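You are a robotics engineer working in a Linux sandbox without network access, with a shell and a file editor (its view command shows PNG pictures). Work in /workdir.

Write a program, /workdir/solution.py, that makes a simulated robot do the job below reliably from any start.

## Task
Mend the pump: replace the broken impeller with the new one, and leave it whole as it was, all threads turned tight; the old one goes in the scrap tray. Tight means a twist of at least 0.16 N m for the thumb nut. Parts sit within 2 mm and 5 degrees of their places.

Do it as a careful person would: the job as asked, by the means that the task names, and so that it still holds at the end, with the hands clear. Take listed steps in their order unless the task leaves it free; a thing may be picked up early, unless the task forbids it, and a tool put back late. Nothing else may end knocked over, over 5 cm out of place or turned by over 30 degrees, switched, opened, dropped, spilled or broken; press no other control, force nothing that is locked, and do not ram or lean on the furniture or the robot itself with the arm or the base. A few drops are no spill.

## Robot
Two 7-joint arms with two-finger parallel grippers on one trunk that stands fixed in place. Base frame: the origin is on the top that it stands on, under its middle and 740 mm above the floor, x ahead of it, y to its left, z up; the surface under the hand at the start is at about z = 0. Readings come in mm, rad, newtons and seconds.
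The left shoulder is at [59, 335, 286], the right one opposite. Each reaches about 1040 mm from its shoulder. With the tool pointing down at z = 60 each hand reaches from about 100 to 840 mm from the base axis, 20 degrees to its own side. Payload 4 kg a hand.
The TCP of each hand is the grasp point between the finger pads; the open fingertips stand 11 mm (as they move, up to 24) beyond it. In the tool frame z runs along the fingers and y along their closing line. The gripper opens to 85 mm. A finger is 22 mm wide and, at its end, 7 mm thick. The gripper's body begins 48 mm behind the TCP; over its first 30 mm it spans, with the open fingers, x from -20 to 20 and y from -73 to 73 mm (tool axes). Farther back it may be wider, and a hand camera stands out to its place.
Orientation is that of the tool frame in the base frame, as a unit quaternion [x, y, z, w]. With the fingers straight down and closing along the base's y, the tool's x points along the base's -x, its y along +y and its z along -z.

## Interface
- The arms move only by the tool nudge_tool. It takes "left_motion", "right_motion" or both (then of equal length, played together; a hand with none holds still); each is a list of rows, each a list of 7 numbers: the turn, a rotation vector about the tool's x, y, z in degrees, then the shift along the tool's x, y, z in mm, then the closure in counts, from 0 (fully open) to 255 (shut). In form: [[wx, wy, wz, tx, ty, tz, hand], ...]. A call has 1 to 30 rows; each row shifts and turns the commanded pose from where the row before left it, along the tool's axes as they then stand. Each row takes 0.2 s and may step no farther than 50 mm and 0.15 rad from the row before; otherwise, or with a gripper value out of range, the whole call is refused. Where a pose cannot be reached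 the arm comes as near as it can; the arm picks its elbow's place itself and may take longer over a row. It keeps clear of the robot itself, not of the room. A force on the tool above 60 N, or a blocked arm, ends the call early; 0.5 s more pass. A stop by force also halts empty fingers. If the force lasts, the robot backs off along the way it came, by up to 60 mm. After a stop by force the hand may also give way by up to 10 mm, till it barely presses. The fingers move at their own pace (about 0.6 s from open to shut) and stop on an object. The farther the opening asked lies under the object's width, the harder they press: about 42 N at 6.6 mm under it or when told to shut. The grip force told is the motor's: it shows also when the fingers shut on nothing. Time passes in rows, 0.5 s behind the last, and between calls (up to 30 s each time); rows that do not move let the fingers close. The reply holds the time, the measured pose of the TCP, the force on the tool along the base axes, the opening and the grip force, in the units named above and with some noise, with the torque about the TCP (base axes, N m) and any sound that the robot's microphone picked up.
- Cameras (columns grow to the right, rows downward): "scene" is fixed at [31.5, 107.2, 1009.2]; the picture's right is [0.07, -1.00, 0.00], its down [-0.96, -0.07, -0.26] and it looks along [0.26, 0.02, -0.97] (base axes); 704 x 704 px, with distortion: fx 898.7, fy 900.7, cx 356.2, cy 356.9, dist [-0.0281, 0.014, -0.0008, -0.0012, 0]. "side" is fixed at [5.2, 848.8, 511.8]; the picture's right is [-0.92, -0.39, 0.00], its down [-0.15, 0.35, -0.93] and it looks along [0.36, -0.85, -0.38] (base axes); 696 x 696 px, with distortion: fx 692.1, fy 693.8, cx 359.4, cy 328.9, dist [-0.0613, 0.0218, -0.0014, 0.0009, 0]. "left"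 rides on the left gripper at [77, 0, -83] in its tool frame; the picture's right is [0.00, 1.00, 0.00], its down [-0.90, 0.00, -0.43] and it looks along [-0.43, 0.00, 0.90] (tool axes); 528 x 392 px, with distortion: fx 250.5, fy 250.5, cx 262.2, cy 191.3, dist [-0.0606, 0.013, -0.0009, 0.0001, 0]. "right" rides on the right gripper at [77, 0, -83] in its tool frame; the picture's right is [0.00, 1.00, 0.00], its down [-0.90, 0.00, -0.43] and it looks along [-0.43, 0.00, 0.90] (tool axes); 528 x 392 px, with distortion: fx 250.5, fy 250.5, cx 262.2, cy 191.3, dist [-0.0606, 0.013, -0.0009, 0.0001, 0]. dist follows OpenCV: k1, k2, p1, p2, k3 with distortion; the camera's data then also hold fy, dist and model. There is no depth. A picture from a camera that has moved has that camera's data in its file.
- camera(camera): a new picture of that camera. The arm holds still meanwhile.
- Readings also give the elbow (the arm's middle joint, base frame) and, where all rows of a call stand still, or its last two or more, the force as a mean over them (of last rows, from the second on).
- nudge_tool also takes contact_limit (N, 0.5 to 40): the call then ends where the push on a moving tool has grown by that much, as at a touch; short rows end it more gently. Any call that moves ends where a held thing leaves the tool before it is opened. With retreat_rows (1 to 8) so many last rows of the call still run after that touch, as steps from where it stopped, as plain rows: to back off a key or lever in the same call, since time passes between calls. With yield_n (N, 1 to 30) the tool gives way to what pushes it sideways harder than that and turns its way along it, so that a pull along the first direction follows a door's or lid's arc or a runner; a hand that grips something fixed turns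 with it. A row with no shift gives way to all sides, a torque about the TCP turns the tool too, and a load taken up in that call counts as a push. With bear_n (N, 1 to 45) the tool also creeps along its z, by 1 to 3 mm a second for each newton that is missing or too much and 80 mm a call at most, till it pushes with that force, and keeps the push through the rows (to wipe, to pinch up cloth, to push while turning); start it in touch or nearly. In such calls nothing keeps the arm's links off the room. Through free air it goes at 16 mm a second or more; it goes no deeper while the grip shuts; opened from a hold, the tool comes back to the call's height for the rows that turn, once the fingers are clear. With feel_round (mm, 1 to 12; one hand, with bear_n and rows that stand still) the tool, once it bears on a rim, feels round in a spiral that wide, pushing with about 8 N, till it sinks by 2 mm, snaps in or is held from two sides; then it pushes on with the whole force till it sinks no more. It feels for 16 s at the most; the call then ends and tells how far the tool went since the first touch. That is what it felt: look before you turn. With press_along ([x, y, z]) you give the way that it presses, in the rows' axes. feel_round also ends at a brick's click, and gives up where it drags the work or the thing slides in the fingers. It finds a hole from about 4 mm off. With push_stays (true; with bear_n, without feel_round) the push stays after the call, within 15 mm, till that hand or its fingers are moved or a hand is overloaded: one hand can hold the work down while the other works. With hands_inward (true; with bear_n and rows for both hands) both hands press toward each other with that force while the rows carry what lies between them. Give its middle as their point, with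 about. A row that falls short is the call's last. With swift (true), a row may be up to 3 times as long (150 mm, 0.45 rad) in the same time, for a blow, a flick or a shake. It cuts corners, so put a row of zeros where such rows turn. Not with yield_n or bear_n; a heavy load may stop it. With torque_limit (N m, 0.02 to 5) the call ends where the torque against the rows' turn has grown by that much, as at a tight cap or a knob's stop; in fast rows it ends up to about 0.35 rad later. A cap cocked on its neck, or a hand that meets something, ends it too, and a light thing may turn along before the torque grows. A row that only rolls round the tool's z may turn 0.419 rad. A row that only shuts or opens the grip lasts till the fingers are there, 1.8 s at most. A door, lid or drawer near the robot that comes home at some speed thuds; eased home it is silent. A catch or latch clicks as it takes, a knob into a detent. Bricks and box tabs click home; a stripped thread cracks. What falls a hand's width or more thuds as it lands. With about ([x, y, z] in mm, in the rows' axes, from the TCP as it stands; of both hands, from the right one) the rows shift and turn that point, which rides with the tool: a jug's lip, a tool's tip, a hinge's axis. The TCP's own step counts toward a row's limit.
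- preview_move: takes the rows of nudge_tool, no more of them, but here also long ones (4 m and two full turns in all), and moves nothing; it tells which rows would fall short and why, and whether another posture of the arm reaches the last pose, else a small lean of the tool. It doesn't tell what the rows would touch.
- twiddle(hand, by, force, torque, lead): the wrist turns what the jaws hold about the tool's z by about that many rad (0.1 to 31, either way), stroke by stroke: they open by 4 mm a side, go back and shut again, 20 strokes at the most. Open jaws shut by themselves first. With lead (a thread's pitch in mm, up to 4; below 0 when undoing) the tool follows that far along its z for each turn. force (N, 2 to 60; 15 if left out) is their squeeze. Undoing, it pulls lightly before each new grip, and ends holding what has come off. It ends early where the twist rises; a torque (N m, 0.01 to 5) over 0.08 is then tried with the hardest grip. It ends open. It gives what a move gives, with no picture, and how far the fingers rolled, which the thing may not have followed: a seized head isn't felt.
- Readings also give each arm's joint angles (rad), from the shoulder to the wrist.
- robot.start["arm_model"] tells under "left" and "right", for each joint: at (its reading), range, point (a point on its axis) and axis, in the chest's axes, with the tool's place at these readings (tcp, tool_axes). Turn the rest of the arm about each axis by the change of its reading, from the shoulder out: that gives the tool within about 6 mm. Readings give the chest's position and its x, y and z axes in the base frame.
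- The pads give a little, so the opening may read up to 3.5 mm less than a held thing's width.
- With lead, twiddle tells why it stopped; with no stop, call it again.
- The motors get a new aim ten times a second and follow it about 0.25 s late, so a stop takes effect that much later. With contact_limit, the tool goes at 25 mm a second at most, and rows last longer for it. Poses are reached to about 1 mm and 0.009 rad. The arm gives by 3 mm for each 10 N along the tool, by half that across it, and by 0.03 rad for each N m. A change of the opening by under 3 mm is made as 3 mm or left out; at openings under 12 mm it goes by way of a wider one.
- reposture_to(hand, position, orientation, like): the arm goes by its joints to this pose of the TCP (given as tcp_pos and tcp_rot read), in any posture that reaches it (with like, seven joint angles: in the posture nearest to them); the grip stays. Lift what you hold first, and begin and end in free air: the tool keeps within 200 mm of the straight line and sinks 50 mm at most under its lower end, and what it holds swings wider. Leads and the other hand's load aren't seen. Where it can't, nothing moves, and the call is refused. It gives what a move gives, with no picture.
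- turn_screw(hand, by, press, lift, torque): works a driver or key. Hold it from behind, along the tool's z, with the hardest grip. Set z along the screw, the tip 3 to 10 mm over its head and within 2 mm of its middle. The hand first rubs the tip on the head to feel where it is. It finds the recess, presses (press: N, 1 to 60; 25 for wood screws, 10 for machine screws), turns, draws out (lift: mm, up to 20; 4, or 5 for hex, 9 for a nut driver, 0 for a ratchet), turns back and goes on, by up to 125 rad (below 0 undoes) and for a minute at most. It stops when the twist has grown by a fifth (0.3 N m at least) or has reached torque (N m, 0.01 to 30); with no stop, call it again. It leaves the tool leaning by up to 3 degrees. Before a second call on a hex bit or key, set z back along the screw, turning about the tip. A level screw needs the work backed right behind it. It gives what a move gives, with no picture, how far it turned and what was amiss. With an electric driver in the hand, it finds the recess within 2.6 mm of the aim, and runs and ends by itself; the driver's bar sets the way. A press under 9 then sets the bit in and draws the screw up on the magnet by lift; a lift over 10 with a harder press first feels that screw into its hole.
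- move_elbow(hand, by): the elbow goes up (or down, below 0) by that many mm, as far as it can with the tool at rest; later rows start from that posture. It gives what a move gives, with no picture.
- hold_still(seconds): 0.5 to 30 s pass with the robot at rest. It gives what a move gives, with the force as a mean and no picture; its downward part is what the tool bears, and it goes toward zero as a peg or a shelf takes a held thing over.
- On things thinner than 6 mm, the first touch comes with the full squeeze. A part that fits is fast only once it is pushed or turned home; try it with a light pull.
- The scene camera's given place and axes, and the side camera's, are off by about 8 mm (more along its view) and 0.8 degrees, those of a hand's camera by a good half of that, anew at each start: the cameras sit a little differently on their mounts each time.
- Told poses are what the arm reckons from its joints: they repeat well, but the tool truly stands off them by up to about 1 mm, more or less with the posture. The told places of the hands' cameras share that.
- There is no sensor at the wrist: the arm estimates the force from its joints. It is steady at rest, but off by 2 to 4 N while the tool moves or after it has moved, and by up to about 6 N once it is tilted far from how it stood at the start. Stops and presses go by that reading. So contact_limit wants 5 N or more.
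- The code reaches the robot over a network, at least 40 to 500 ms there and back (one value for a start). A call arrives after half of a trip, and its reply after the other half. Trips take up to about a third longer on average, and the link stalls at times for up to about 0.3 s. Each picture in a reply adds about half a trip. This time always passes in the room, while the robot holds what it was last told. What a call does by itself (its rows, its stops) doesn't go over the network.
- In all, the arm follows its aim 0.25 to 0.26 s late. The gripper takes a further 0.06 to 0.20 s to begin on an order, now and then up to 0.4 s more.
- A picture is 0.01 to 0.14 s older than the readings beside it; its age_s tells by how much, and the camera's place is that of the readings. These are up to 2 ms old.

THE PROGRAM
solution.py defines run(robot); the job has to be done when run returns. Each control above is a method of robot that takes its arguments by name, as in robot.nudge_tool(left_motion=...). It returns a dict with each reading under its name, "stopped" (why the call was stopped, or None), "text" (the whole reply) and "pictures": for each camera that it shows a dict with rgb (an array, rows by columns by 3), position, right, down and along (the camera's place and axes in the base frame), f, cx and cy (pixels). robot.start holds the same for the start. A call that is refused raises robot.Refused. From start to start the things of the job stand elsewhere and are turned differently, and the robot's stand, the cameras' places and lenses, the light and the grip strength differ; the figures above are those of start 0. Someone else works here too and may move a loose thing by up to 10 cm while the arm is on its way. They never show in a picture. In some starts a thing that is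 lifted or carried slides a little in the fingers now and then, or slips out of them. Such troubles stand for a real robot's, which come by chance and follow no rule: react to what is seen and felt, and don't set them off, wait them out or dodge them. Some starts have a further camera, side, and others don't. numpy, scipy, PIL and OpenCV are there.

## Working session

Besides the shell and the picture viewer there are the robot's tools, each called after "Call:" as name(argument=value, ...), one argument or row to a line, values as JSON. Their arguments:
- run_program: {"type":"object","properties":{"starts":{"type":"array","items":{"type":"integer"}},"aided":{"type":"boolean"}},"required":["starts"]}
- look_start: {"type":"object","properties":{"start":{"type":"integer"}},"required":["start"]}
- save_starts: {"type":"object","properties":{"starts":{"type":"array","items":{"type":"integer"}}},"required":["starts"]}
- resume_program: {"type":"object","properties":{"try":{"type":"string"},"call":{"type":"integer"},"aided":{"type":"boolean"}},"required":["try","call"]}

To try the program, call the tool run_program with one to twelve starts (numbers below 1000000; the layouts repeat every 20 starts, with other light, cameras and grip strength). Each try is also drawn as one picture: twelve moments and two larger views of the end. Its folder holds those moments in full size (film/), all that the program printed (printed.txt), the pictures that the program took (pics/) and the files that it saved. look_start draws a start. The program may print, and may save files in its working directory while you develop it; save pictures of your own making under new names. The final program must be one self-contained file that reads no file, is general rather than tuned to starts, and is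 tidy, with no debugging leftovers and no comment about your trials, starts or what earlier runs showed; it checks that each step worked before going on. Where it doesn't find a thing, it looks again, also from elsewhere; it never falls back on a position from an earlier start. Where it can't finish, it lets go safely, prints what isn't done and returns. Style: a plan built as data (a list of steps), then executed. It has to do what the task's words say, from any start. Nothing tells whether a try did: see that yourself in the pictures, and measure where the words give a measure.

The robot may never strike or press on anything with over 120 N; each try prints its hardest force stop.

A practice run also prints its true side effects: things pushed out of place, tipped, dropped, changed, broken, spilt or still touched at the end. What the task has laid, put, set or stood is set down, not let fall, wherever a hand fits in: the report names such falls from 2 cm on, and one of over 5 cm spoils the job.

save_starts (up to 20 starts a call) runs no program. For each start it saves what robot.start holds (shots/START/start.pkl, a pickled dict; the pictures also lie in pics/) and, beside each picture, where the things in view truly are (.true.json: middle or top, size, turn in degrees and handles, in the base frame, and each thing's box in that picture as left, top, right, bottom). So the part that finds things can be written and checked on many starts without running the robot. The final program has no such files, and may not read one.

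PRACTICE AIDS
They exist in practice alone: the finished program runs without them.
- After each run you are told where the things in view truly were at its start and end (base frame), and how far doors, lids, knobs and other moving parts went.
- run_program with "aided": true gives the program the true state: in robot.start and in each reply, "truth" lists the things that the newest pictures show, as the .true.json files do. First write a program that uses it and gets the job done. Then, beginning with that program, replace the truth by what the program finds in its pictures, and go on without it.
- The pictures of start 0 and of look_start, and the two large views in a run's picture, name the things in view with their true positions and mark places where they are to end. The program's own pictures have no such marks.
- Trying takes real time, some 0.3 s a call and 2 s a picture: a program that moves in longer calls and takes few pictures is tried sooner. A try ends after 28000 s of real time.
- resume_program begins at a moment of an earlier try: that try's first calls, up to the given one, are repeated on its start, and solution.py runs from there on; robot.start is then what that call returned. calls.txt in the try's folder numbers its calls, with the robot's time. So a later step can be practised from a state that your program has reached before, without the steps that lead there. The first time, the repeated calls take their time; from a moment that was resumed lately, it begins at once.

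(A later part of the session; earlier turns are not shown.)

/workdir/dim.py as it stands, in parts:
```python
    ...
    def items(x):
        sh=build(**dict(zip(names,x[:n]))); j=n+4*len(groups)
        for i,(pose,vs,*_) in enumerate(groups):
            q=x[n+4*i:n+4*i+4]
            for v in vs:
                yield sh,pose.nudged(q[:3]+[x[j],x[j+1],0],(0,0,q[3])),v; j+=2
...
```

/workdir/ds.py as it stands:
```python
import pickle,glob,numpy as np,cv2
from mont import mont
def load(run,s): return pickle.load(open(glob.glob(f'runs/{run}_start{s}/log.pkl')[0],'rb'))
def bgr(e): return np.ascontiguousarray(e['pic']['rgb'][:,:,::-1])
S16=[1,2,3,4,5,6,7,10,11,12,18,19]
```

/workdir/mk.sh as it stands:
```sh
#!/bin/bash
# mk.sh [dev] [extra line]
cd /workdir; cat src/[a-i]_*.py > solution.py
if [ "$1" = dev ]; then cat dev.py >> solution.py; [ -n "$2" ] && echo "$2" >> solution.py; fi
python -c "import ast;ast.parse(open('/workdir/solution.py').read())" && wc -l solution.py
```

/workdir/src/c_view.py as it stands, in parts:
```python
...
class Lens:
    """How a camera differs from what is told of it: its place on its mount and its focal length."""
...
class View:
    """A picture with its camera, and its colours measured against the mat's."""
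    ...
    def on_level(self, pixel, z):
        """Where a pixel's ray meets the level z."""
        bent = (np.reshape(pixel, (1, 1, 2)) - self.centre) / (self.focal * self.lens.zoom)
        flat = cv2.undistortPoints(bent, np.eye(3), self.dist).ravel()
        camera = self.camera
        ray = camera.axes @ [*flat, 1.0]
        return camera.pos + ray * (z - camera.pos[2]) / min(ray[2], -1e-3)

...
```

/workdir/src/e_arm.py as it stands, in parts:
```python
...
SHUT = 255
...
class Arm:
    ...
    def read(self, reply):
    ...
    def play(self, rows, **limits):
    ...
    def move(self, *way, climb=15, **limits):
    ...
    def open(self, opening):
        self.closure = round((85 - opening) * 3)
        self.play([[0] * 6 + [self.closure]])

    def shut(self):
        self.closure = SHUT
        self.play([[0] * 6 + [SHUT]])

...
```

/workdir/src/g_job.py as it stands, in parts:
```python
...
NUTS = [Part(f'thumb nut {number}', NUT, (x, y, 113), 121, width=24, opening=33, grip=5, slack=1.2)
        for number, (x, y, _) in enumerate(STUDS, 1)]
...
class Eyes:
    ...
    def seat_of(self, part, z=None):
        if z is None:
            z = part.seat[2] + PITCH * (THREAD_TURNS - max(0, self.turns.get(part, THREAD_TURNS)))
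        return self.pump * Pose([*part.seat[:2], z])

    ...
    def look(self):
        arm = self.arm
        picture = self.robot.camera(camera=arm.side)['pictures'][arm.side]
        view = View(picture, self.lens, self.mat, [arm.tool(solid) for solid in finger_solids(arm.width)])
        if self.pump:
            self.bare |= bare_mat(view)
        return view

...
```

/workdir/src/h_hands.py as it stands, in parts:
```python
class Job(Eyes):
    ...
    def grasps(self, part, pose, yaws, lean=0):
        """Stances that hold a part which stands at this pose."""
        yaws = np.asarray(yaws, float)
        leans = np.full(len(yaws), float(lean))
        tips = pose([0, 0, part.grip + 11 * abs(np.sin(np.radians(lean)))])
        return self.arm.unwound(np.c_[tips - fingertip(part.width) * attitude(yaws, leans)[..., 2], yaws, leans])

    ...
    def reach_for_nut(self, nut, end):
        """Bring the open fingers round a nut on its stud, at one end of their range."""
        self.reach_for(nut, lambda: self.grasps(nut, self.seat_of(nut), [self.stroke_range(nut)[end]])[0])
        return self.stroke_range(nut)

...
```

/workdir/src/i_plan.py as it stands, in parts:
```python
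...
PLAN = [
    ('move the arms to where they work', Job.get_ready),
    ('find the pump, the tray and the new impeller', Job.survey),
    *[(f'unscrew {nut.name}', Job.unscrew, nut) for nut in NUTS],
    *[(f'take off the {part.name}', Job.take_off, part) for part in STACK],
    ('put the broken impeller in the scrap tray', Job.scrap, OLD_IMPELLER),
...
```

```bash
cd /workdir; python - <<'E'
import pickle,numpy as np
M=pickle.load(open('runs/019_start11/meta.pkl','rb'))
last=None
for m in M:
    c=[(t['centre'],t['yaw']) for t in m['truth'] if 'prize' in t['name']]
    if c and c!=last: print(m['n'],m['who'],np.round(m['pos']),c, 'prev seen', locals().get('pn')); last=c
    if c: pn=m['n']
for s in (0,3,7):
    M=pickle.load(open(f'runs/019_start{s}/meta.pkl','rb'))
    print(s); last=None
    for m in M[-32:]:
        p=[t for t in m['truth'] if 'motor' in t['name']]
        if not p: continue
        p=p[0]; nuts=[t for t in m['truth'] if 'thumb' in t['name']]
        r={}
        for t in nuts:
            a=(np.degrees(np.arctan2(t['centre'][1]-p['centre'][1],t['centre'][0]-p['centre'][0]))-p['yaw'])%360
            r[int(a//120)+1]=(t['yaw']-p['yaw'])%360
        c=(p['yaw'],sorted(r.items()))
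        if c!=last: print('  ',m['n'],m['who'],c); last=c
E
grep -h "twiddle" runs/019_start{3,7}/trace.txt | cut -c1-120; sed -n '6,40p' runs/019_start11/trace.txt | cut -c1-200
```

```text
5 survey [ 400. -191.  320.] [([675.0, -237.0, 133.0], 0.0)] prev seen None
30 roll_back [ 411. -215.  141.] [([673.0, -233.0, 133.0], -1.0)] prev seen 24
67 roll_back [ 411. -215.  143.] [([674.0, -232.0, 133.0], -1.0)] prev seen 30
104 roll_back [ 412. -215.  144.] [([675.0, -233.0, 133.0], -1.0)] prev seen 67
215 roll_back [ 413. -215.  147.] [([675.0, -232.0, 133.0], -1.0)] prev seen 178
849 guide_in [ 418. -215.  147.] [([675.0, -232.0, 133.0], -2.0)] prev seen 842
853 roll_back [ 418. -215.  147.] [([675.0, -231.0, 133.0], -2.0)] prev seen 849
935 roll_back [ 418. -215.  145.] [([674.0, -230.0, 133.0], -2.0)] prev seen 894
1047 look_down [ 374. -192.  225.] [([674.0, -229.0, 133.0], -2.0)] prev seen 1017
0
   649 reach_for (-76.0, [(1, 117.0), (2, 249.0), (3, 263.0)])
   656 take_hold (-76.0, [(1, 118.0), (2, 249.0), (3, 263.0)])
   659 line_up (-76.0, [(1, 208.0), (2, 249.0), (3, 263.0)])
   672 roll_back (-76.0, [(1, 17.0), (2, 249.0), (3, 263.0)])
   681 roll_back (-76.0, [(1, 351.0), (2, 248.0), (3, 262.0)])
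   690 roll_back (-76.0, [(1, 327.0), (2, 248.0), (3, 262.0)])
   699 roll_back (-76.0, [(1, 305.0), (2, 248.0), (3, 262.0)])
   708 roll_back (-76.0, [(1, 280.0), (2, 248.0), (3, 262.0)])
   718 look_down (-76.0, [(1, 256.0), (2, 248.0), (3, 262.0)])
   728 roll_back (-76.0, [(1, 171.0), (2, 248.0), (3, 262.0)])
   732 reach_for (-76.0, [(1, 156.0), (2, 248.0), (3, 262.0)])
   743 roll_back (-76.0, [(1, 156.0), (2, 172.0), (3, 262.0)])
   747 reach_for (-76.0, [(1, 156.0), (2, 169.0), (3, 262.0)])
   758 roll_back (-76.0, [(1, 156.0), (2, 169.0), (3, 179.0)])
   762 reach_for (-76.0, [(1, 156.0), (2, 169.0), (3, 173.0)])
   784 reach_for (-76.0, [(1, 156.0), (2, 164.0), (3, 173.0)])
   795 look_down (-76.0, [(1, 156.0), (2, 164.0), (3, 172.0)])
3
   721 line_up (-85.0, [(1, 210.0), (2, 264.0), (3, 252.0)])
   728 guide_in (-85.0, [(1, 209.0), (2, 264.0), (3, 252.0)])
   732 roll_back (-85.0, [(1, 16.0), (2, 264.0), (3, 252.0)])
   741 roll_back (-85.0, [(1, 350.0), (2, 263.0), (3, 252.0)])
   750 roll_back (-85.0, [(1, 328.0), (2, 264.0), (3, 252.0)])
   759 roll_back (-85.0, [(1, 303.0), (2, 264.0), (3, 252.0)])
   768 roll_back (-85.0, [(1, 280.0), (2, 264.0), (3, 252.0)])
   778 look_down (-85.0, [(1, 255.0), (2, 264.0), (3, 252.0)])
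   790 roll_back (-85.0, [(1, 177.0), (2, 264.0), (3, 252.0)])
   794 reach_for (-85.0, [(1, 160.0), (2, 264.0), (3, 252.0)])
   805 roll_back (-85.0, [(1, 160.0), (2, 197.0), (3, 252.0)])
   809 reach_for (-85.0, [(1, 160.0), (2, 182.0), (3, 252.0)])
   820 roll_back (-85.0, [(1, 160.0), (2, 182.0), (3, 174.0)])
   824 roll_back (-85.0, [(1, 160.0), (2, 182.0), (3, 171.0)])
   828 roll_back (-85.0, [(1, 160.0), (2, 182.0), (3, 170.0)])
   852 reach_for (-85.0, [(1, 160.0), (2, 181.0), (3, 170.0)])
   863 look_down (-85.0, [(1, 160.0), (2, 181.0), (3, 169.0)])
7
   706 roll_back (-85.0, [(1, 341.0), (2, 317.0), (3, 250.0)])
   715 roll_back (-85.0, [(1, 318.0), (2, 317.0), (3, 250.0)])
   724 roll_back (-86.0, [(1, 295.0), (2, 317.0), (3, 250.0)])
   733 roll_back (-86.0, [(1, 271.0), (2, 317.0), (3, 250.0)])
   743 look_down (-86.0, [(1, 245.0), (2, 317.0), (3, 250.0)])
   753 roll_back (-86.0, [(1, 168.0), (2, 317.0), (3, 250.0)])
   757 reach_for (-86.0, [(1, 149.0), (2, 317.0), (3, 250.0)])
   767 roll_back (-86.0, [(1, 149.0), (2, 246.0), (3, 250.0)])
   771 reach_for (-86.0, [(1, 149.0), (2, 242.0), (3, 250.0)])
   779 roll_back (-86.0, [(1, 150.0), (2, 242.0), (3, 173.0)])
   783 reach_for (-86.0, [(1, 150.0), (2, 242.0), (3, 168.0)])
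   806 roll_back (-86.0, [(1, 149.0), (2, 237.0), (3, 168.0)])
   810 roll_back (-86.0, [(1, 149.0), (2, 235.0), (3, 168.0)])
   814 roll_back (-86.0, [(1, 150.0), (2, 234.0), (3, 168.0)])
   818 roll_back (-86.0, [(1, 150.0), (2, 233.0), (3, 168.0)])
   833 roll_back (-86.0, [(1, 150.0), (2, 233.0), (3, 166.0)])
   837 look_down (-86.0, [(1, 150.0), (2, 233.0), (3, 164.0)])
 1607.0 #788    !twiddle  None rolled=1.484 p=[ 322.2 -128.1  141.7] w=35.2 q=[ 0.6  0.3 -0.1  2.1  0.   0.7  0.7]
 1622.7 #792    !twiddle  the twist at the wrist rose to the torque asked for rolled=0.017 p=[ 322.  -128.   141.2] w=35
 1643.6 #803    !twiddle  None rolled=1.484 p=[271.6 -55.6 141. ] w=36.0 q=[ 0.6  0.4 -0.4  2.1  0.2  0.8  0.6]
 1663.3 #807    !twiddle  the twist at the wrist rose to the torque asked for rolled=1.047 p=[271.6 -55.6 141.5] w=35.2 
 1684.0 #818    !twiddle  None rolled=1.484 p=[ 233.9 -136.5  141.4] w=35.6 q=[ 0.5  0.2 -0.4  2.3  0.1  0.7  0.6]
 1697.1 #822    !twiddle  None rolled=1.484 p=[ 233.9 -135.2  141.2] w=35.6 q=[ 0.4  0.2 -0.5  2.3  0.1  0.7  0.6]
 1717.3 #826    !twiddle  None rolled=1.484 p=[ 233.6 -135.7  141.6] w=35.6 q=[ 0.4  0.2 -0.5  2.3  0.1  0.7  0.6]
 1733.8 #830    !twiddle  the twist at the wrist rose to the torque asked for rolled=0.297 p=[ 233.6 -135.5  141.9] w=36
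 1756.7 #839    !twiddle  the twist at the wrist rose to the torque asked for rolled=0.035 p=[ 322.1 -128.1  141.4] w=36
 1781.0 #850    !twiddle  the twist at the wrist rose to the torque asked for rolled=0.035 p=[270.6 -55.6 141.5] w=35.2 
 1816.4 #861    !twiddle  the twist at the wrist rose to the torque asked for rolled=1.274 p=[ 234.  -136.4  140.3] w=36
 1572.5 #751    !twiddle  None rolled=1.484 p=[225.2 -78.2 141.4] w=35.2 q=[ 1.   0.2 -0.   2.2  0.   0.7  0.7]
 1588.6 #755    !twiddle  the twist at the wrist rose to the torque asked for rolled=0.192 p=[225.6 -78.1 141.3] w=35.2 
 1608.9 #765    !twiddle  None rolled=1.484 p=[175.9  -4.6 141.3] w=35.2 q=[ 0.9  0.4 -0.4  2.1  0.2  0.7  0.5]
 1625.7 #769    !twiddle  the twist at the wrist rose to the torque asked for rolled=0.384 p=[175.1  -4.3 141.6] w=35.2 
 1643.6 #777    !twiddle  None rolled=1.484 p=[137.3 -84.3 141.8] w=35.6 q=[ 0.8  0.2 -0.6  2.3  0.2  0.7  0.5]
 1660.0 #781    !twiddle  the twist at the wrist rose to the torque asked for rolled=0.192 p=[137.9 -84.1 141.4] w=35.2 
 1684.1 #791    !twiddle  the twist at the wrist rose to the torque asked for rolled=0.297 p=[225.2 -77.8 141.5] w=36.4 
 1708.6 #804    !twiddle  None rolled=1.484 p=[175.7  -4.3 141.2] w=35.2 q=[ 0.8  0.4 -0.5  2.1  0.3  0.8  0.4]
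 1730.0 #808    !twiddle  None rolled=1.484 p=[176.   -4.2 141.4] w=35.2 q=[ 0.8  0.4 -0.6  2.1  0.3  0.8  0.4]
 1750.6 #812    !twiddle  None rolled=1.484 p=[175.5  -3.8 141.4] w=35.2 q=[ 0.8  0.4 -0.6  2.1  0.3  0.8  0.3]
 1779.0 #816    !twiddle  None rolled=1.484 p=[176.1  -4.3 140.8] w=35.2 q=[ 0.8  0.4 -0.6  2.1  0.3  0.8  0.2]
 1795.1 #820    !twiddle  the twist at the wrist rose to the torque asked for rolled=0.035 p=[175.6  -4.2 141.9] w=35.2 
 1823.8 #831    !twiddle  None rolled=1.484 p=[137.3 -83.8 142. ] w=35.6 q=[ 0.7  0.2 -0.7  2.3  0.2  0.7  0.4]
 1852.5 #835    !twiddle  the twist at the wrist rose to the torque asked for rolled=1.274 p=[137.  -84.  139.8] w=36.0 
   42.6 #17   == unscrew thumb nut 1
   56.0 #21       sight_pump pump motor s=0.99 n=191 at=[ 366.7 -189.4    0. ] yaw=-90.2 d=[-0.1  0.1  0. ] err=[-0.3 -0.4] dyaw=-0 z=0 tilt=0
   60.3 #24       sight_pump pump motor s=1.00 n=158 at=[ 366.8 -189.6    0.2] yaw=-90.2 d=[ 0.1 -0.2  0.2] err=[-0.2 -0.6] dyaw=-0 z=0 tilt=0
   68.3 #28         screw -47 [ 411.  -215.2  141.5    7.6    0.1] F=[ 1.9 -1.5  1.4] T=0.16 q=[-0.   0.4 -0.5  2.   0.2  0.8  2.7]
   69.6 #30       roll_back pump motor s=0.99 n=203 at=[ 366.6 -189.3    0.3] yaw=-90.1 d=[-0.2  0.4  0.3] err=[-0.4 -0.3] dyaw=-0 z=0 tilt=0
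   72.2 #31         stroke turns=6.02 [ 410.8 -215.2  141.9  -40.2    0. ] err=[-0.4 -0.3] dyaw=-0 z=0 tilt=0 [[673.0, -233.0, 133.0]]
   75.7 #33         screw -47 [ 411.2 -215.1  142.2    7.2    0.3] F=[2.4 0.7 0.3] T=0.11 q=[-0.   0.4 -0.4  2.   0.2  0.8  2.7]
   78.9 #35         stroke turns=5.89 [ 410.9 -214.8  142.3  -40.1    0.4]  
   82.4 #37         screw -47 [ 411.  -215.   142.3    7.6   -0. ] F=[0.9 1.3 0. ] T=0.1 q=[-0.   0.4 -0.4  2.   0.2  0.8  2.7]
   85.8 #39         stroke turns=5.76 [ 411.2 -214.1  142.   -40.1    0.1]  
   89.4 #41         screw -47 [ 410.6 -215.3  142.     7.3    0.3] F=[0.  1.4 1.8] T=0.08 q=[-0.   0.4 -0.5  2.   0.3  0.8  2.7]
   92.7 #43         stroke turns=5.62 [ 410.7 -213.8  141.5  -40.1   -0.2]  
   96.0 #45         screw -47 [ 410.5 -215.2  142.     7.3   -0.2] F=[-0.2 -1.8  1.5] T=0.05 q=[-0.   0.4 -0.5  2.   0.3  0.8  2.7]
   99.5 #47         stroke turns=5.49 [ 410.9 -215.1  142.   -40.1   -0.3]  
  103.0 #49         screw -47 [ 411.2 -215.   142.4    7.5    0. ] F=[ 0.9 -0.5  0.3] T=-0.08 q=[-0.   0.4 -0.4  2.   0.2  0.8  2.7]
  106.4 #51         stroke turns=5.36 [ 410.7 -215.3  141.7  -40.2    0.3]  
  110.1 #53         screw -47 [ 411.4 -215.   142.1    7.2    0.1] F=[ 3.9 -1.7  0.7] T=0.02 q=[-0.   0.4 -0.5  2.   0.3  0.8  2.7]
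  113.6 #55         stroke turns=5.23 [ 410.7 -215.   142.6  -39.8    0.1]  
  117.2 #57         screw -47 [ 411.1 -215.2  142.8    7.6   -0.2] F=[1.2 1.4 1.4] T=0.02 q=[-0.   0.4 -0.4  2.   0.2  0.8  2.7]
  120.7 #59         stroke turns=5.10 [ 410.6 -214.8  142.1  -40.    -0.1]  
  124.2 #61         screw -47 [ 410.8 -214.8  142.4    7.3   -0.1] F=[ 2.3 -0.5 -0.3] T=0.04 q=[-0.   0.4 -0.5  2.   0.2  0.8  2.7]
  127.7 #63         stroke turns=4.96 [ 410.4 -214.3  142.6  -40.2   -0. ]  
  131.0 #65         screw -47 [ 410.9 -215.3  142.9    7.5    0. ] F=[ 2.1 -0.6  1.3] T=0.0 q=[-0.   0.4 -0.4  2.   0.2  0.8  2.7]
  132.3 #67       roll_back pump motor s=0.99 n=209 at=[ 367.6 -189.3    0.2] yaw=-89.8 d=[ 0.9 -0.   0.2] err=[-0.4 -0.3] dyaw=0 z=0 tilt=0
  134.9 #68         stroke turns=4.83 [ 411.8 -213.8  142.6  -40.2    0.3] err=[-0.4 -0.3] dyaw=0 z=0 tilt=0 [[674.0, -232.0, 133.0]]
  138.2 #70         screw -47 [ 410.5 -215.1  142.3    7.2    0.1] F=[-2.4  0.   2.3] T=-0.18 q=[-0.   0.4 -0.4  2.   0.2  0.8  2.7]
  142.0 #72         stroke turns=4.70 [ 412.2 -213.5  143.1  -39.9    0. ]  
  145.3 #74         screw -47 [ 411.6 -215.2  143.3    7.2   -0.4] F=[-1.4 -1.8  1.6] T=0.07 q=[-0.   0.4 -0.4  2.   0.2  0.8  2.7]
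  149.0 #76         stroke turns=4.57 [ 412.2 -214.8  143.1  -39.8   -0.1]  
  152.5 #78         screw -47 [ 412.3 -214.9  143.2    7.7   -0.2] F=[0.4 0.9 0.2] T=-0.02 q=[-0.   0.4 -0.4  2.   0.2  0.8  2.7]
  155.9 #80         stroke turns=4.44 [ 411.5 -214.5  143.4  -40.    -0. ]  
  159.5 #82         screw -47 [ 411.4 -214.9  143.5    7.5    0. ] F=[-0.3  1.   1.4] T=0.0 q=[-0.   0.4 -0.5  2.   0.3  0.8  2.7]
  163.0 #84         stroke turns=4.31 [ 411.5 -214.4  142.6  -40.5   -0. ]  
  166.3 #86         screw -47 [ 411.6 -214.9  142.9    7.2   -0. ] F=[-1.  -1.2  1.4] T=0.12 q=[-0.   0.4 -0.5  2.   0.3  0.8  2.7]
  169.6 #88         stroke turns=4.18 [ 412.2 -215.   144.3  -40.1   -0.1]  
```

```bash
cd /workdir; cat vis.py | head -40; python - <<'E'
from vis import *
import pickle
st=pickle.load(open('shots/11/start.pkl','rb'))
v=View(st['pictures']['scene'],Lens())
print(v.on_level(np.array([384,150.]),265), v.on_level(np.array([466.5,211.]),0), v.on_level(np.array([356,225.]),0), v.on_level(np.array([250+159.5,221.5]),134))
E
ls runs/019_start11/pics | sed -n '20,34p'
```

```text
import glob
exec(''.join(open(f).read() for f in sorted(glob.glob('/workdir/src/[a-i]_*.py'))))
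from ds import *
np.set_printoptions(precision=2,suppress=True,linewidth=200)
def mkview(e,mount=None,hint=None):
    tool=Pose(e['pos'],e['axes'])
    return View(e['pic'],mount or Lens(),hint,[tool(s) for s in finger_solids(e['width'])] if e['tag']!='scene' else ())
def truth(e,name): return [t for t in e['truth'] if t['name']==name and 'centre' in t]
def draw(e,view,items,z=1,crop=None):
    im=cv2.resize(bgr(e),None,fx=z,fy=z,interpolation=cv2.INTER_CUBIC)
    for shape,pose in items:
        p,n,ed,h,f=find_edges(shape,pose,view,2)
        if not len(p): continue
        uv=view.project(pose(p))
        for u,q,ok in zip(uv,ed,f):
            good=ok and np.linalg.norm(u-q)<1
            cv2.circle(im,tuple(np.round((u+.5)*z-.5).astype(int)),0 if z<3 else 1,(0,255,0) if good else (0,0,255),-1)
            if ok and not good: cv2.circle(im,tuple(np.round((q+.5)*z-.5).astype(int)),0 if z<3 else 1,(255,0,255),-1)
    if crop is not None:
        c=view.project(crop[0]); r=crop[1]; x,y=(int(max(0,v-r)*z) for v in c); im=im[y:y+int(2*r*z),x:x+int(2*r*z)]
    return im
def calibrate(L,tag='calib',show=False):
    V=[e for e in L if e['tag']=='survey']; hint=mkview(V[2]).mat; lens=Lens()
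    C=[e for e in L if e['tag']==tag]; T=truth(C[0],'pump motor')[0]
    pose=Pose([T['centre'][0]+6,T['centre'][1]-5,0],yaw=T['yaw']+1.5)
    views=[mkview(e,lens,hint) for e in C]
    G=(30,30,0,0,0,10); M=(5,5,10,.5,.5,.5,.6)
    f=fit([BOARD],pose,views,G,(16,10,6),M)
    f=fit([BOARD,THREE_NUTS],f.pose,views,G,(12,8,5,3),M)
    f=fit([BOARD,THREE_NUTS],f.pose,views+[mkview(e,lens,hint) for e in V],G,(6,4,3,2,2),M)
    return f,[mkview(e,lens,hint) for e in C],C,T,hint
[ 461.8  -180.81  265.  ] [ 465.11 -336.77    0.  ] [ 462.4  -142.72   -0.  ] [ 406.82 -218.25  134.  ]
020_right.png
022_right.json
022_right.png
028_right.json
028_right.png
031_right.json
031_right.png
039_right.json
039_right.png
085_right.json
085_right.png
1002_right.json
1002_right.png
1043_right.json
1043_right.png
```

```bash
cd /workdir; sed -n '/== put on the new/,/== put on the lock/p' runs/019_start3/trace.txt | cut -c1-190; for s in 0 3 7 11; do echo START $s; grep -A1 "lower short" runs/019_start$s/trace.txt | grep -B1 "check_hold z=\(6[5-9]\|[7-9][0-9]\|1[0-9][0-9]\)" | grep -v "^--" | paste - - | sed 's/  */ /g' | cut -c1-190; grep "above_seat\|lifted" runs/019_start$s/trace.txt | awk '{$1="";$2="";print}' | cut -c1-50 | tr '\n' ';'; echo; done
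```

```text
  784.8 #370  == put on the new impeller
  789.7 #372      sight new impeller s=0.94 n=116 at=[ 424. -211.   -0.] d=[-0.6  0.4 -0. ] err=[0. 0.] dyaw=0 z=0 tilt=0
  793.3 #375      sight new impeller s=0.90 n=159 at=[ 424.1 -210.5   -0. ] d=[ 0.1  0.4 -0. ] err=[0.1 0.5] dyaw=0 z=0 tilt=0
  797.1 #379      settle off=[-0.2  0.6 -0.8 -0.2  0.6]
  803.6 #384      take_hold new impeller s=0.84 n=128 at=[ 424.3 -209.7    0. ] yaw=3.0 d=[0.3 0.8 0. ] err=[-0.7  0.3] dyaw=-0 z=0 tilt=0
  803.6 #384    HOLD new impeller hold=[ 0.6  0.5 25.4] w=45.2 ff=32.7 stance=[ 422.6 -209.7   25.4  -12.2    5.1] q=[ 0.1  0.7 -0.4  2.1  0.8  0.4  1.8]
  810.1 #387      check_hold z=65.2 hold=[ 0.6  0.5 25.4] s=0.95 err=[0.3 0.6] dyaw=0 z=65 tilt=1
  817.0 #390      lower short=5.2 off=[ 0.2 -0. ] F=[-1.4 -0.5 -0.1]
  817.0 #391      check_hold z=0.2 hold=[ 0.6  0.5 25.4] s=0.85 err=[0.1 0.1] dyaw=-0 z=0 tilt=0
  821.8 #395      sight new impeller s=0.92 n=127 at=[ 409.9 -110.2   -0. ] d=[-0.3 -0.3 -0. ] err=[-0.1 -0.2] dyaw=0 z=0 tilt=0
  825.4 #397      sight new impeller s=0.95 n=120 at=[ 410.1 -110.6   -0. ] d=[ 0.2 -0.3  0. ] err=[ 0.1 -0.6] dyaw=0 z=0 tilt=0
  829.1 #400      sight new impeller s=0.94 n=162 at=[ 410.1 -110.1   -0. ] d=[-0.   0.5  0. ] err=[ 0.1 -0.1] dyaw=0 z=0 tilt=0
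  836.3 #406      take_hold new impeller s=0.85 n=127 at=[ 410.7 -109.3   -0. ] yaw=-30.2 d=[ 0.7  0.8 -0. ] err=[-0.3 -0.3] dyaw=-0 z=0 tilt=0
  836.3 #406    HOLD new impeller hold=[ 0.8  0.1 24.8] w=46.0 ff=32.0 stance=[ 409.8 -108.2   24.8  -59.6    5.1] q=[ 0.4  0.7 -0.3  2.   0.6  0.6  0.9]
  843.5 #409      check_hold z=65.9 hold=[ 0.8  0.1 24.8] s=0.92 err=[-0.7 -0.4] dyaw=0 z=66 tilt=1
  850.3 #412      lower short=5.1 off=[-0.2  0.4] F=[-1.9  0.6  0.5]
  850.3 #413      check_hold z=0.1 hold=[ 0.8  0.1 24.8] s=0.84 err=[-1.1  0.1] dyaw=-0 z=0 tilt=1
  854.5 #417      sight new impeller s=0.92 n=126 at=[ 411.2 -220.9    0. ] d=[ 1.3 -1.   0. ] err=[0.2 0.1] dyaw=-0 z=0 tilt=0
  854.5 #417  ** TROUBLE the hand cannot get at the new impeller [fetch < put_on]
  854.5 #417  == get the hand free
  857.7 #418  == put on the new impeller
  859.7 #420      sight new impeller s=0.98 n=118 at=[ 411.1 -220.9    0. ] d=[-0.1 -0.   0. ] err=[0.1 0.1] dyaw=-0 z=0 tilt=0
  863.4 #423      sight new impeller s=0.90 n=153 at=[ 410.8 -220.8    0. ] d=[-0.3  0.1  0. ] err=[-0.2  0.2] dyaw=-0 z=0 tilt=0
  867.3 #427      settle off=[ 0.8 -0.  -1.1  0.3  0.1]
  871.1 #430      take_hold new impeller s=0.89 n=132 at=[ 410.7 -220.1   -0. ] yaw=29.9 d=[-0.1  0.7 -0. ] err=[-0.3 -0.1] dyaw=-0 z=0 tilt=0
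  871.1 #430    HOLD new impeller hold=[ 0.1  0.3 24.2] w=46.0 ff=32.5 stance=[ 410.9 -220.5   24.2   -0.2   -0.1] q=[-0.1  0.7 -0.5  2.1  0.8  0.5  2.1]
  876.7 #433      check_hold z=153.2 hold=[ 0.1  0.3 24.2] s=0.93 err=[0.6 0.4] dyaw=-1 z=153 tilt=0
  876.7 #433      sight_pump pump motor s=1.00 n=204 at=[ 274.8 -106.2    0. ] yaw=-83.7 d=[-0.2 -0.2  0. ] err=[-0.2 -0.2] dyaw=0 z=0 tilt=0
  879.8 #435      check_hold z=105.4 hold=[ 0.1  0.3 24.2] s=0.94 err=[-0.1  0.7] dyaw=0 z=105 tilt=0
  879.8 #435      sight_pump pump motor s=1.00 n=215 at=[ 274.7 -106.1    0.1] yaw=-83.8 d=[-0.1  0.1  0.1] err=[-0.3 -0.1] dyaw=0 z=0 tilt=0
  886.5 #438      lower short=7.8 off=[-0.1  0.2] F=[-0.6  0.5  0.2]
  886.5 #439      check_hold z=73.8 hold=[ 0.1  0.3 24.2] s=0.89 err=[-0.6  0. ] dyaw=-0 z=74 tilt=0
  892.4 #443      sight_pump pump motor s=1.00 n=197 at=[ 274.7 -106.4    0.1] yaw=-83.8 d=[ 0.  -0.3  0.1] err=[-0.3 -0.4] dyaw=0 z=0 tilt=0
  892.4 #443      above_seat new impeller -0.1 s=0.86 err=[-0.3 -0.4] dyaw=0 z=71 tilt=0
  892.4 #443  == put on the lock cap
START 0
 814.9 #386 lower short=8.8 off=[0.3 0.3] F=[ 2.6 -0.2 0.3]	 814.9 #387 check_hold z=74.8 hold=[-0. -0.3 23.7] s=0.79 err=[-0.3 0.1] dyaw=0 z=75 tilt=0
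 851.0 #412 lower short=11.1 off=[0.1 0.3] F=[0.9 0.6 0. ]	 851.0 #413 check_hold z=87.1 hold=[-0.1 -0.6 25.8] s=0.76 err=[-0.7 1. ] dyaw=0 z=87 tilt=0
 890.7 #440 lower short=5.0 off=[-0. 0.5] F=[0.9 0.1 0.2]	 890.7 #441 check_hold z=66.0 hold=[-0.1 -0.4 41.2] s=0.87 err=[-0.6 0.1] dyaw=0 z=66 tilt=0
 933.5 #470 lower short=5.3 off=[ 0.4 -0.6] F=[ 0.2 -1.9 1.1]	 933.5 #471 check_hold z=66.3 hold=[-0. -0.9 67.7] s=0.87 err=[-1.1 -0.1] dyaw=-0 z=66 tilt=1
 970.4 #499 lower short=4.8 off=[ 0.3 -0.5] F=[ 1.6 -2.7 0.2]	 970.4 #500 check_hold z=108.8 hold=[ 0.5 -0.3 26.9] s=0.44 err=[-0.3 0.3] dyaw=0 z=109 tilt=0
 1003.0 #524 lower short=5.0 off=[-0.2 -0.4] F=[ 0.9 -1.9 0.4]	 1003.0 #525 check_hold z=119.1 hold=[-0.1 0.1 28.3] s=0.96 err=[-0.7 0.2] dyaw=163 z=119 tilt=0
 1178.4 #593 lower short=4.9 off=[ 0.4 -0.3] F=[ 1.8 -0.6 0.6]	 1178.4 #594 check_hold z=119.0 hold=[-0.3 -0.6 28.6] s=0.62 err=[ 0.1 -0.6] dyaw=162 z=119 tilt=0
 1359.8 #667 lower short=4.6 off=[ 0.4 -0.7] F=[ 0.8 -0.8 1.3]	 1359.8 #668 check_hold z=118.7 hold=[-0.5 -0.8 28. ] s=0.87 err=[-0.5 -0.4] dyaw=168 z=119 tilt=0
  lifted=False;  lifted=False;  lifted=False;  lifted=False;  lifted=False;  lifted=False;  lifted=False;  lifted=False;  above_seat new impeller 0.1 s=0.86 err=[-0.5 -0.;  above_seat lock cap -0.0 s=1.00 err=[-0.6 0. ] d;  above_seat coin trap -2.0 s=0.92 err=[-0.7 -0.7];  above_seat housing 0.2 s=1.00 err=[-0.5 0.6] dya;  above_seat clamp ring 0.6 s=0.60 err=[-0.8 0.5] ;  above_seat thumb nut 3 -1.0 s=0.88 err=[-0.9 -0.;  above_seat thumb nut 2 -0.2 s=0.99 err=[-1. 0.] ;  above_seat thumb nut 1 -0.1 s=0.96 err=[-1.4 -0.;  above_seat clamp ring -1.0 s=0.36 err=[0.1 0.3] ;  above_seat thumb nut 1 0.1 s=0.92 err=[-1.1 -0.2;  above_seat thumb nut 2 0.1 s=0.97 err=[-0.4 -0.1;  above_seat thumb nut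 3 -0.1 s=0.93 err=[-1. -0.];
START 3
 886.5 #438 lower short=7.8 off=[-0.1 0.2] F=[-0.6 0.5 0.2]	 886.5 #439 check_hold z=73.8 hold=[ 0.1 0.3 24.2] s=0.89 err=[-0.6 0. ] dyaw=-0 z=74 tilt=0
 921.4 #462 lower short=11.5 off=[0.4 0.2] F=[-0.7 1.2 -1.2]	 921.4 #463 check_hold z=87.5 hold=[-0.4 0.2 25.3] s=0.92 err=[0.2 0.1] dyaw=0 z=87 tilt=0
 962.2 #492 lower short=5.1 off=[0.3 0.2] F=[-1.6 -0.7 -1.2]	 962.2 #493 check_hold z=66.1 hold=[-0.3 0.3 41.6] s=0.90 err=[0.4 0.2] dyaw=0 z=66 tilt=0
 1001.2 #519 lower short=4.9 off=[0.6 0.2] F=[-0.9 1.4 -1.8]	 1001.2 #520 check_hold z=65.9 hold=[ 0. 0.5 68.6] s=0.79 err=[0.6 0.4] dyaw=-1 z=66 tilt=0
 1039.1 #549 lower short=5.2 off=[-0.4 -0.1] F=[-1.9 1.3 -0.1]	 1039.1 #550 check_hold z=109.2 hold=[-0.7 0.3 26.8] s=0.64 err=[-0.1 0.2] dyaw=-0 z=109 tilt=0
 1076.6 #579 lower short=4.7 off=[-0.4 -0.7] F=[-2.2 0.2 -1.3]	 1076.6 #580 check_hold z=118.8 hold=[-0.3 0.4 29.4] s=0.97 err=[0.8 0.4] dyaw=161 z=119 tilt=0
 1259.4 #653 lower short=5.0 off=[-0. 0.5] F=[-1.3 -0.2 0.1]	 1259.4 #654 check_hold z=119.1 hold=[ 0.7 0.1 28.5] s=0.93 err=[-0.1 -0.1] dyaw=155 z=119 tilt=0
 1436.7 #727 lower short=4.9 off=[0. 0.2] F=[-1.1 -0.3 -1.9]	 1436.7 #728 check_hold z=119.0 hold=[ 0.2 0.1 28.2] s=0.94 err=[-0.3 -0.5] dyaw=160 z=119 tilt=0
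  lifted=False;  lifted=False;  lifted=False;  lifted=False;  lifted=False;  lifted=False;  lifted=False;  lifted=False;  above_seat new impeller -0.1 s=0.86 err=[-0.3 -0;  above_seat lock cap 0.2 s=1.00 err=[-0.4 -0.4] d;  above_seat coin trap -1.0 s=0.96 err=[-0.5 0.1] ;  above_seat housing -1.0 s=1.00 err=[-0.8 -0.2] d;  above_seat clamp ring 0.2 s=0.58 err=[0.2 0.5] d;  above_seat thumb nut 3 -0.3 s=0.94 err=[ 0.2 -0.;  above_seat thumb nut 2 -0.2 s=0.93 err=[-0.5 -0.;  above_seat thumb nut 1 -1.0 s=0.95 err=[-0.5 -0.;  above_seat clamp ring None s=0.28 err=[ 0.3 -0.1;  above_seat clamp ring -1.2 s=0.37 err=[ 0.3 -0.1;  above_seat thumb nut 1 0.4 s=0.89 err=[-0.5 0.1];  above_seat thumb nut 2 0.4 s=0.77 err=[-0.3 -0.6;  above_seat thumb nut 3 0.8 s=0.93 err=[-0.3 -0.9;
START 7
 847.1 #408 lower short=8.1 off=[-0. 0.1] F=[0.6 0.5 0.3]	 847.1 #409 check_hold z=74.1 hold=[ 0. -0.1 24.1] s=0.78 err=[0.8 0. ] dyaw=0 z=74 tilt=1
 886.3 #438 lower short=11.3 off=[-0.1 -0.2] F=[ 0.7 -0.9 1.2]	 886.3 #439 check_hold z=87.3 hold=[ 0.2 -0.1 26.2] s=1.00 err=[-0.2 -0.1] dyaw=-0 z=87 tilt=0
 926.0 #466 lower short=5.3 off=[-0.3 0. ] F=[ 0.5 -1.1 0.5]	 926.0 #467 check_hold z=66.3 hold=[ 0.6 -0.4 40.3] s=0.83 err=[-0.5 0. ] dyaw=-0 z=66 tilt=0
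 966.8 #495 lower short=5.4 off=[-0.1 0.8] F=[ 1.1 -1.6 1.1]	 966.8 #496 check_hold z=66.4 hold=[-0.6 -0.3 68.4] s=0.62 err=[-0.4 0.5] dyaw=0 z=66 tilt=0
 1002.5 #522 lower short=5.1 off=[0.2 0.1] F=[-0.1 -1. 1.5]	 1002.5 #523 check_hold z=109.1 hold=[ 0.3 -0.2 27.5] s=0.45 err=[-0.3 -0.3] dyaw=-0 z=109 tilt=0
 1037.5 #548 lower short=4.7 off=[-0.1 -0.3] F=[ 0.7 -0.4 1.3]	 1037.5 #549 check_hold z=118.8 hold=[-0.7 -0.6 28.2] s=0.90 err=[1. 0.2] dyaw=157 z=119 tilt=0
 1216.4 #618 lower short=4.7 off=[0. 0.2] F=[ 1.1 -0.7 1. ]	 1216.4 #619 check_hold z=118.8 hold=[ 0.2 -0.1 28.7] s=0.78 err=[0.4 0.3] dyaw=163 z=119 tilt=0
 1399.4 #692 lower short=4.9 off=[ 0.1 -0.3] F=[ 0.3 -1.1 1.1]	 1399.4 #693 check_hold z=119.0 hold=[ 0.1 -0. 28.3] s=0.94 err=[ 0. -0.4] dyaw=161 z=119 tilt=0
  lifted=False;  lifted=False;  lifted=False;  lifted=False;  lifted=False;  lifted=False;  lifted=False;  lifted=False;  above_seat new impeller -0.3 s=0.90 err=[-0.2 -0;  above_seat lock cap 0.3 s=1.00 err=[-0.2 -0.2] d;  above_seat coin trap -0.4 s=0.98 err=[ 0.9 -0. ];  above_seat housing -1.2 s=0.95 err=[-0.5 -0.3] d;  above_seat clamp ring 0.2 s=0.62 err=[-0.2 -0.4];  above_seat thumb nut 3 0.5 s=0.92 err=[ 0.2 -0.6;  above_seat thumb nut 2 0.0 s=0.96 err=[ 0.1 -0.1;  above_seat thumb nut 1 -0.2 s=0.84 err=[-0.1 -0.;  above_seat clamp ring None s=0.32 err=[0.8 0.1] ;  above_seat clamp ring -0.2 s=0.37 err=[0.6 0.1] ;  above_seat thumb nut 1 0.1 s=0.90 err=[-0.1 -0.6;  above_seat thumb nut 2 0.2 s=0.91 err=[ 0.8 -0.2;  above_seat thumb nut 3 0.3 s=0.86 err=[0.1 0.2] ;
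START 11
 1139.1 #570 lower short=8.6 off=[ 0. -0.6] F=[ 2.1 -1.5 1.3]	 1139.1 #571 check_hold z=74.6 hold=[-0.9 -0.1 23.7] s=0.79 err=[-0.3 -0.6] dyaw=-0 z=74 tilt=0
 1188.8 #597 lower short=11.2 off=[-0.7 -0.2] F=[0.5 0.7 0.5]	 1188.8 #598 check_hold z=87.2 hold=[ 0.3 -0.5 25.3] s=1.00 err=[-0.8 -0.1] dyaw=-0 z=87 tilt=0
 1231.2 #621 lower short=4.8 off=[-0.3 0.1] F=[0.9 0. 1.2]	 1231.2 #622 check_hold z=65.8 hold=[ 0.3 0.1 41.2] s=0.89 err=[-0.8 0.2] dyaw=0 z=66 tilt=0
 1277.8 #648 lower short=5.2 off=[-0.1 0.2] F=[ 1.2 -1.2 0. ]	 1277.8 #649 check_hold z=66.2 hold=[ 0.1 -0.1 67.7] s=0.80 err=[ 0. -0.3] dyaw=-1 z=66 tilt=0
 1320.7 #676 lower short=5.4 off=[-0.1 0.1] F=[1. 0.2 0.4]	 1320.7 #677 check_hold z=109.4 hold=[-0.4 0.1 27. ] s=0.54 err=[-0.9 -0.4] dyaw=-1 z=109 tilt=0
 1358.5 #700 lower short=4.7 off=[-0.6 0.3] F=[2.4 1.4 0.3]	 1358.5 #701 check_hold z=118.8 hold=[ 0.1 -0.1 29. ] s=0.99 err=[-0.3 -0.2] dyaw=162 z=119 tilt=0
 1562.8 #769 lower short=4.9 off=[-0.1 0.2] F=[1.4 0.1 3. ]	 1562.8 #770 check_hold z=119.0 hold=[ 0.4 -0.2 29.3] s=0.97 err=[-0.3 -1.1] dyaw=168 z=119 tilt=0
 1761.0 #848 lower short=4.9 off=[ 0.8 -0.4] F=[ 1.6 -0.4 0.6]	 1761.0 #849 check_hold z=119.0 hold=[ 0.7 -0.1 28.1] s=0.91 err=[ 0.1 -0. ] dyaw=154 z=119 tilt=0
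  lifted=False;  lifted=False;  lifted=False;  lifted=False;  lifted=False;  lifted=False;  lifted=False;  lifted=False;  above_seat new impeller -0.3 s=0.89 err=[-0.4 -0;  above_seat lock cap -0.2 s=1.00 err=[-0.4 -0.6] ;  above_seat coin trap -0.6 s=0.92 err=[ 0.7 -0.4];  above_seat housing -0.5 s=0.96 err=[ 0.2 -0.5] d;  above_seat clamp ring -0.8 s=0.59 err=[-0.7 -0.9;  above_seat thumb nut 3 -0.3 s=0.96 err=[-1.2 -0.;  above_seat thumb nut 2 -1.2 s=0.77 err=[-0.4 -0.;  above_seat thumb nut 1 0.6 s=0.94 err=[-0.9 -0.7;
```

```bash
cd /workdir; grep -h "HOLD thumb nut 1" runs/019_start*/trace.txt | cut -c1-90; grep -n "== tighten" runs/019_start3/trace.txt; cat > e14.py <<'E'
import glob
RESUME=sorted(f for f in glob.glob('/workdir/runs/019_start3/state_*.pkl') if pickle.load(open(f,'rb'))['words']=='tighten thumb nut 1')[0]
def _exp(j):
    a=j.arm
    def T():
        o=j.robot.hold_still(seconds=0.6); a.read(o); return o['right_torque'][2]
    def yaw(N):
        j.look(); p=[t for t in _S.truth if 'motor' in t['name']][0]
        n=min((t for t in _S.truth if 'thumb' in t['name']), key=lambda t: np.linalg.norm(t['centre'][:2]-j.seat_of(N).xy)); return (n['yaw']-p['yaw'])%360, p['yaw']
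    N=NUTS[0]; j.reach_for_nut(N,1); print('open',T(),yaw(N)); a.shut(); print('shut',T(), _S.last['right_finger_force'])
    out=[]
    for i in range(30):
        st=16 if i<4 else 4
        a.play([[0,0,st/2,0,0,0,SHUT]]*2); t=_S.last['right_torque'][2]; out.append(f"{a.stance[3]:.0f}:{t}/{T()}"+(f' {yaw(N)}' if i%2 else ''))
        if 'heard' in a.text: out.append(a.text)
    print('; '.join(out)); a.open(33); print('open',T(),yaw(N))
    for N,lim,step in ((NUTS[1],0.25,3),(NUTS[2],0.25,8)):
        lo,hi=j.reach_for_nut(N,1); print(N.name,yaw(N))
        for k in range(4):
            a.shut(); y=a.stance[3]; t0=T()
            a.play([[0,0,step,0,0,0,SHUT]]*(150//step),torque_limit=lim); s=a.stopped[:90]; t1=_S.last['right_torque'][2]; t2=T(); y=y-a.stance[3]; a.open(33)
            print(f'  t0={t0} rolled={y:.0f} t={t1} rest={t2} open={T()} {yaw(N)} {s}')
            a.move(j.grasps(N,j.seat_of(N),[hi])[0])
_J2=Job
def Job(robot):
    global PLAN
    j=_J2(robot); PLAN=[('exp',_exp)]; return j
E
./mk.sh dev "$(cat e14.py)"
```

```text
  210.4 #82     HOLD thumb nut 1 hold=[ 1.8  0.  29.2] w=24.2 ff=41.5 stance=[316.   20.2 
 1344.2 #656    HOLD thumb nut 1 hold=[-0.5 -0.8 28. ] w=23.0 ff=41.6 stance=[379.6  89.6 
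  406.8 #231    HOLD thumb nut 1 hold=[-0.2  0.2 28.4] w=23.6 ff=39.1 stance=[ 413.8 -214.
 1741.8 #837    HOLD thumb nut 1 hold=[ 0.7 -0.1 28.1] w=23.6 ff=38.3 stance=[329.9 -71.1 
  212.4 #81     HOLD thumb nut 1 hold=[ 0.   0.1 28.3] w=23.2 ff=32.6 stance=[ 321.1 -128.
 1421.6 #716    HOLD thumb nut 1 hold=[ 0.2  0.1 28.2] w=23.6 ff=32.4 stance=[329.6  20.9 
  208.8 #82     HOLD thumb nut 1 hold=[ 0.1 -0.5 28.1] w=23.6 ff=32.7 stance=[234.2 -76.8 
 1384.3 #681    HOLD thumb nut 1 hold=[ 0.1 -0.  28.3] w=23.6 ff=32.9 stance=[180.4  69.9 
415: 1583.7 #778  == tighten thumb nut 1
424: 1622.7 #792  == tighten thumb nut 2
434: 1663.3 #807  == tighten thumb nut 3
1411 solution.py
```

Call:
resume_program(
  try="019_start3",
  call=778,
  aided=true,
)

```text
start 3: the program ran to its end; ended at 1794 s after 177 calls; force stops 0; side effects: none; picture: runs/020_start3/film.png
truly, at the start (base frame, mm): pump motor middle [274.0, -107.0, 61.0], turned -84.0 degrees; new impeller middle [424.0, -211.0, 8.0], turned 3.0 degrees; pump housing middle [276.0, -123.0, 97.0], turned -84.0 degrees; clamp ring middle [273.0, -95.0, 116.0], turned -84.0 degrees; lock cap middle [274.0, -107.0, 94.0], turned -84.0 degrees; thumb nut middle [321.0, -128.0, 123.0], turned -84.0 degrees; thumb nut middle [269.0, -56.0, 123.0], turned -84.0 degrees; thumb nut middle [233.0, -136.0, 123.0], turned -84.0 degrees; broken impeller middle [274.0, -107.0, 79.0], turned -84.0 degrees; scrap tray top [227.0, 66.0, 4.0], turned -83.0 degrees; pump leaflet middle [589.0, 140.0, 133.0], turned -90.0 degrees; pointer post middle [450.0, -530.0, 30.0], turned 0.0 degrees; wheel stand middle [531.0, -410.0, 50.0], turned 0.0 degrees; pointer middle [325.0, -530.0, 5.0],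 turned 6.0 degrees; pointer nut middle [580.0, -530.0, 10.0], turned 0.0 degrees; wheel disc middle [290.0, -395.0, 16.0], turned 14.0 degrees
truly, at the end (base frame, mm): pump motor middle [275.0, -107.0, 61.0], turned -85.0 degrees; new impeller middle [275.0, -107.0, 79.0], turned -25.0 degrees; pump housing middle [276.0, -123.0, 96.0], turned -85.0 degrees; clamp ring middle [273.0, -95.0, 116.0], turned -85.0 degrees; thumb nut middle [321.0, -128.0, 123.0], turned 71.0 degrees; thumb nut middle [270.0, -56.0, 123.0], turned 106.0 degrees; thumb nut middle [233.0, -136.0, 123.0], turned 89.0 degrees; broken impeller middle [226.0, 65.0, 12.0], turned -105.0 degrees; scrap tray top [227.0, 66.0, 4.0], turned -83.0 degrees; scrap tray middle [227.0, 66.0, 11.0], turned -83.0 degrees; wheel disc middle [290.0, -395.0, 16.0], turned 14.0 degrees; small tier middle [310.0, 195.0, 12.0], turned -90.0 degrees; switch knob middle [220.0, 215.0, 9.0], turned -20.0 degrees; crown middle [415.0, 190.0, 9.0], turned -90.0 degrees; fountain base middle [338.0, 490.0, 40.0], turned -90.0 degrees; auger middle [230.0, 640.0, 79.0], turned -70.0 degrees
open 0.13 (255.0, -85.0)
shut 0.13 32.8
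-32:-0.04/-0.05; -48:0.08/0.04 (223.0, -85.0); -64:0.06/0.04; -80:0.05/0.02 (191.0, -85.0); -84:0.12/0.05; -88:0.15/0.11 (184.0, -85.0); -92:0.11/0.1; -96:0.15/0.09 (181.0, -85.0); -100:0.18/0.12; -104:0.21/0.14 (175.0, -85.0); -108:0.27/0.17; -112:0.27/0.17 (169.0, -85.0); -116:0.26/0.18; -120:0.39/0.24 (163.0, -85.0); -124:0.34/0.17; -128:0.39/0.21 (159.0, -85.0); -132:0.26/0.18; -136:0.24/0.14 (159.0, -85.0); -140:0.08/0.11; -144:0.13/0.05 (158.0, -85.0); -148:0.04/0.02; -152:0.08/0.02 (158.0, -85.0); -156:0.39/0.3; -160:0.38/0.24 (157.0, -85.0); -164:0.32/0.31; -168:0.38/0.28 (156.0, -85.0); -172:0.3/0.21; -176:0.14/0.13 (156.0, -85.0); -180:0.21/0.2; -184:0.28/0.21 (156.0, -85.0)
open 0.04 (156.0, -85.0)
thumb nut 2 (264.0, -85.0)
  t0=0.04 rolled=53 t=-0.07 rest=0.08 open=0.09 (211.0, -85.0) stopped in row 19 (right hand): the torque grew by the amount asked; the commanded pose is
  t0=0.02 rolled=14 t=-0.04 rest=-0.01 open=0.1 (206.0, -85.0) stopped in row 6 (right hand): the torque grew by the amount asked; the commanded pose is 
  t0=0.07 rolled=20 t=-0.06 rest=0.06 open=0.09 (200.0, -85.0) stopped in row 8 (right hand): the torque grew by the amount asked; the commanded pose is 
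  t0=0.05 rolled=32 t=0.02 rest=0.02 open=0.11 (191.0, -85.0) stopped in row 12 (right hand): the torque grew by the amount asked; the commanded pose is
thumb nut 3 (252.0, -85.0)
  t0=0.14 rolled=74 t=-0.04 rest=0.12 open=0.07 (175.0, -85.0) stopped in row 11 (right hand): the torque grew by the amount asked; the commanded pose is
  t0=0.06 rolled=13 t=-0.06 rest=0.06 open=0.13 (175.0, -85.0) stopped in row 3 (right hand): the torque grew by the amount asked; the commanded pose is 
  t0=0.1 rolled=14 t=-0.12 rest=0.02 open=0.03 (174.0, -85.0) stopped in row 3 (right hand): the torque grew by the amount asked; the commanded pose is 
  t0=0.0 rolled=14 t=-0.01 rest=0.21 open=0.1 (174.0, -85.0) stopped in row 3 (right hand): the torque grew by the amount asked; the commanded pose is 
The pump is mended.
robot 1794 s, real 217 s, cpu 3, calls 177, pictures 33
```

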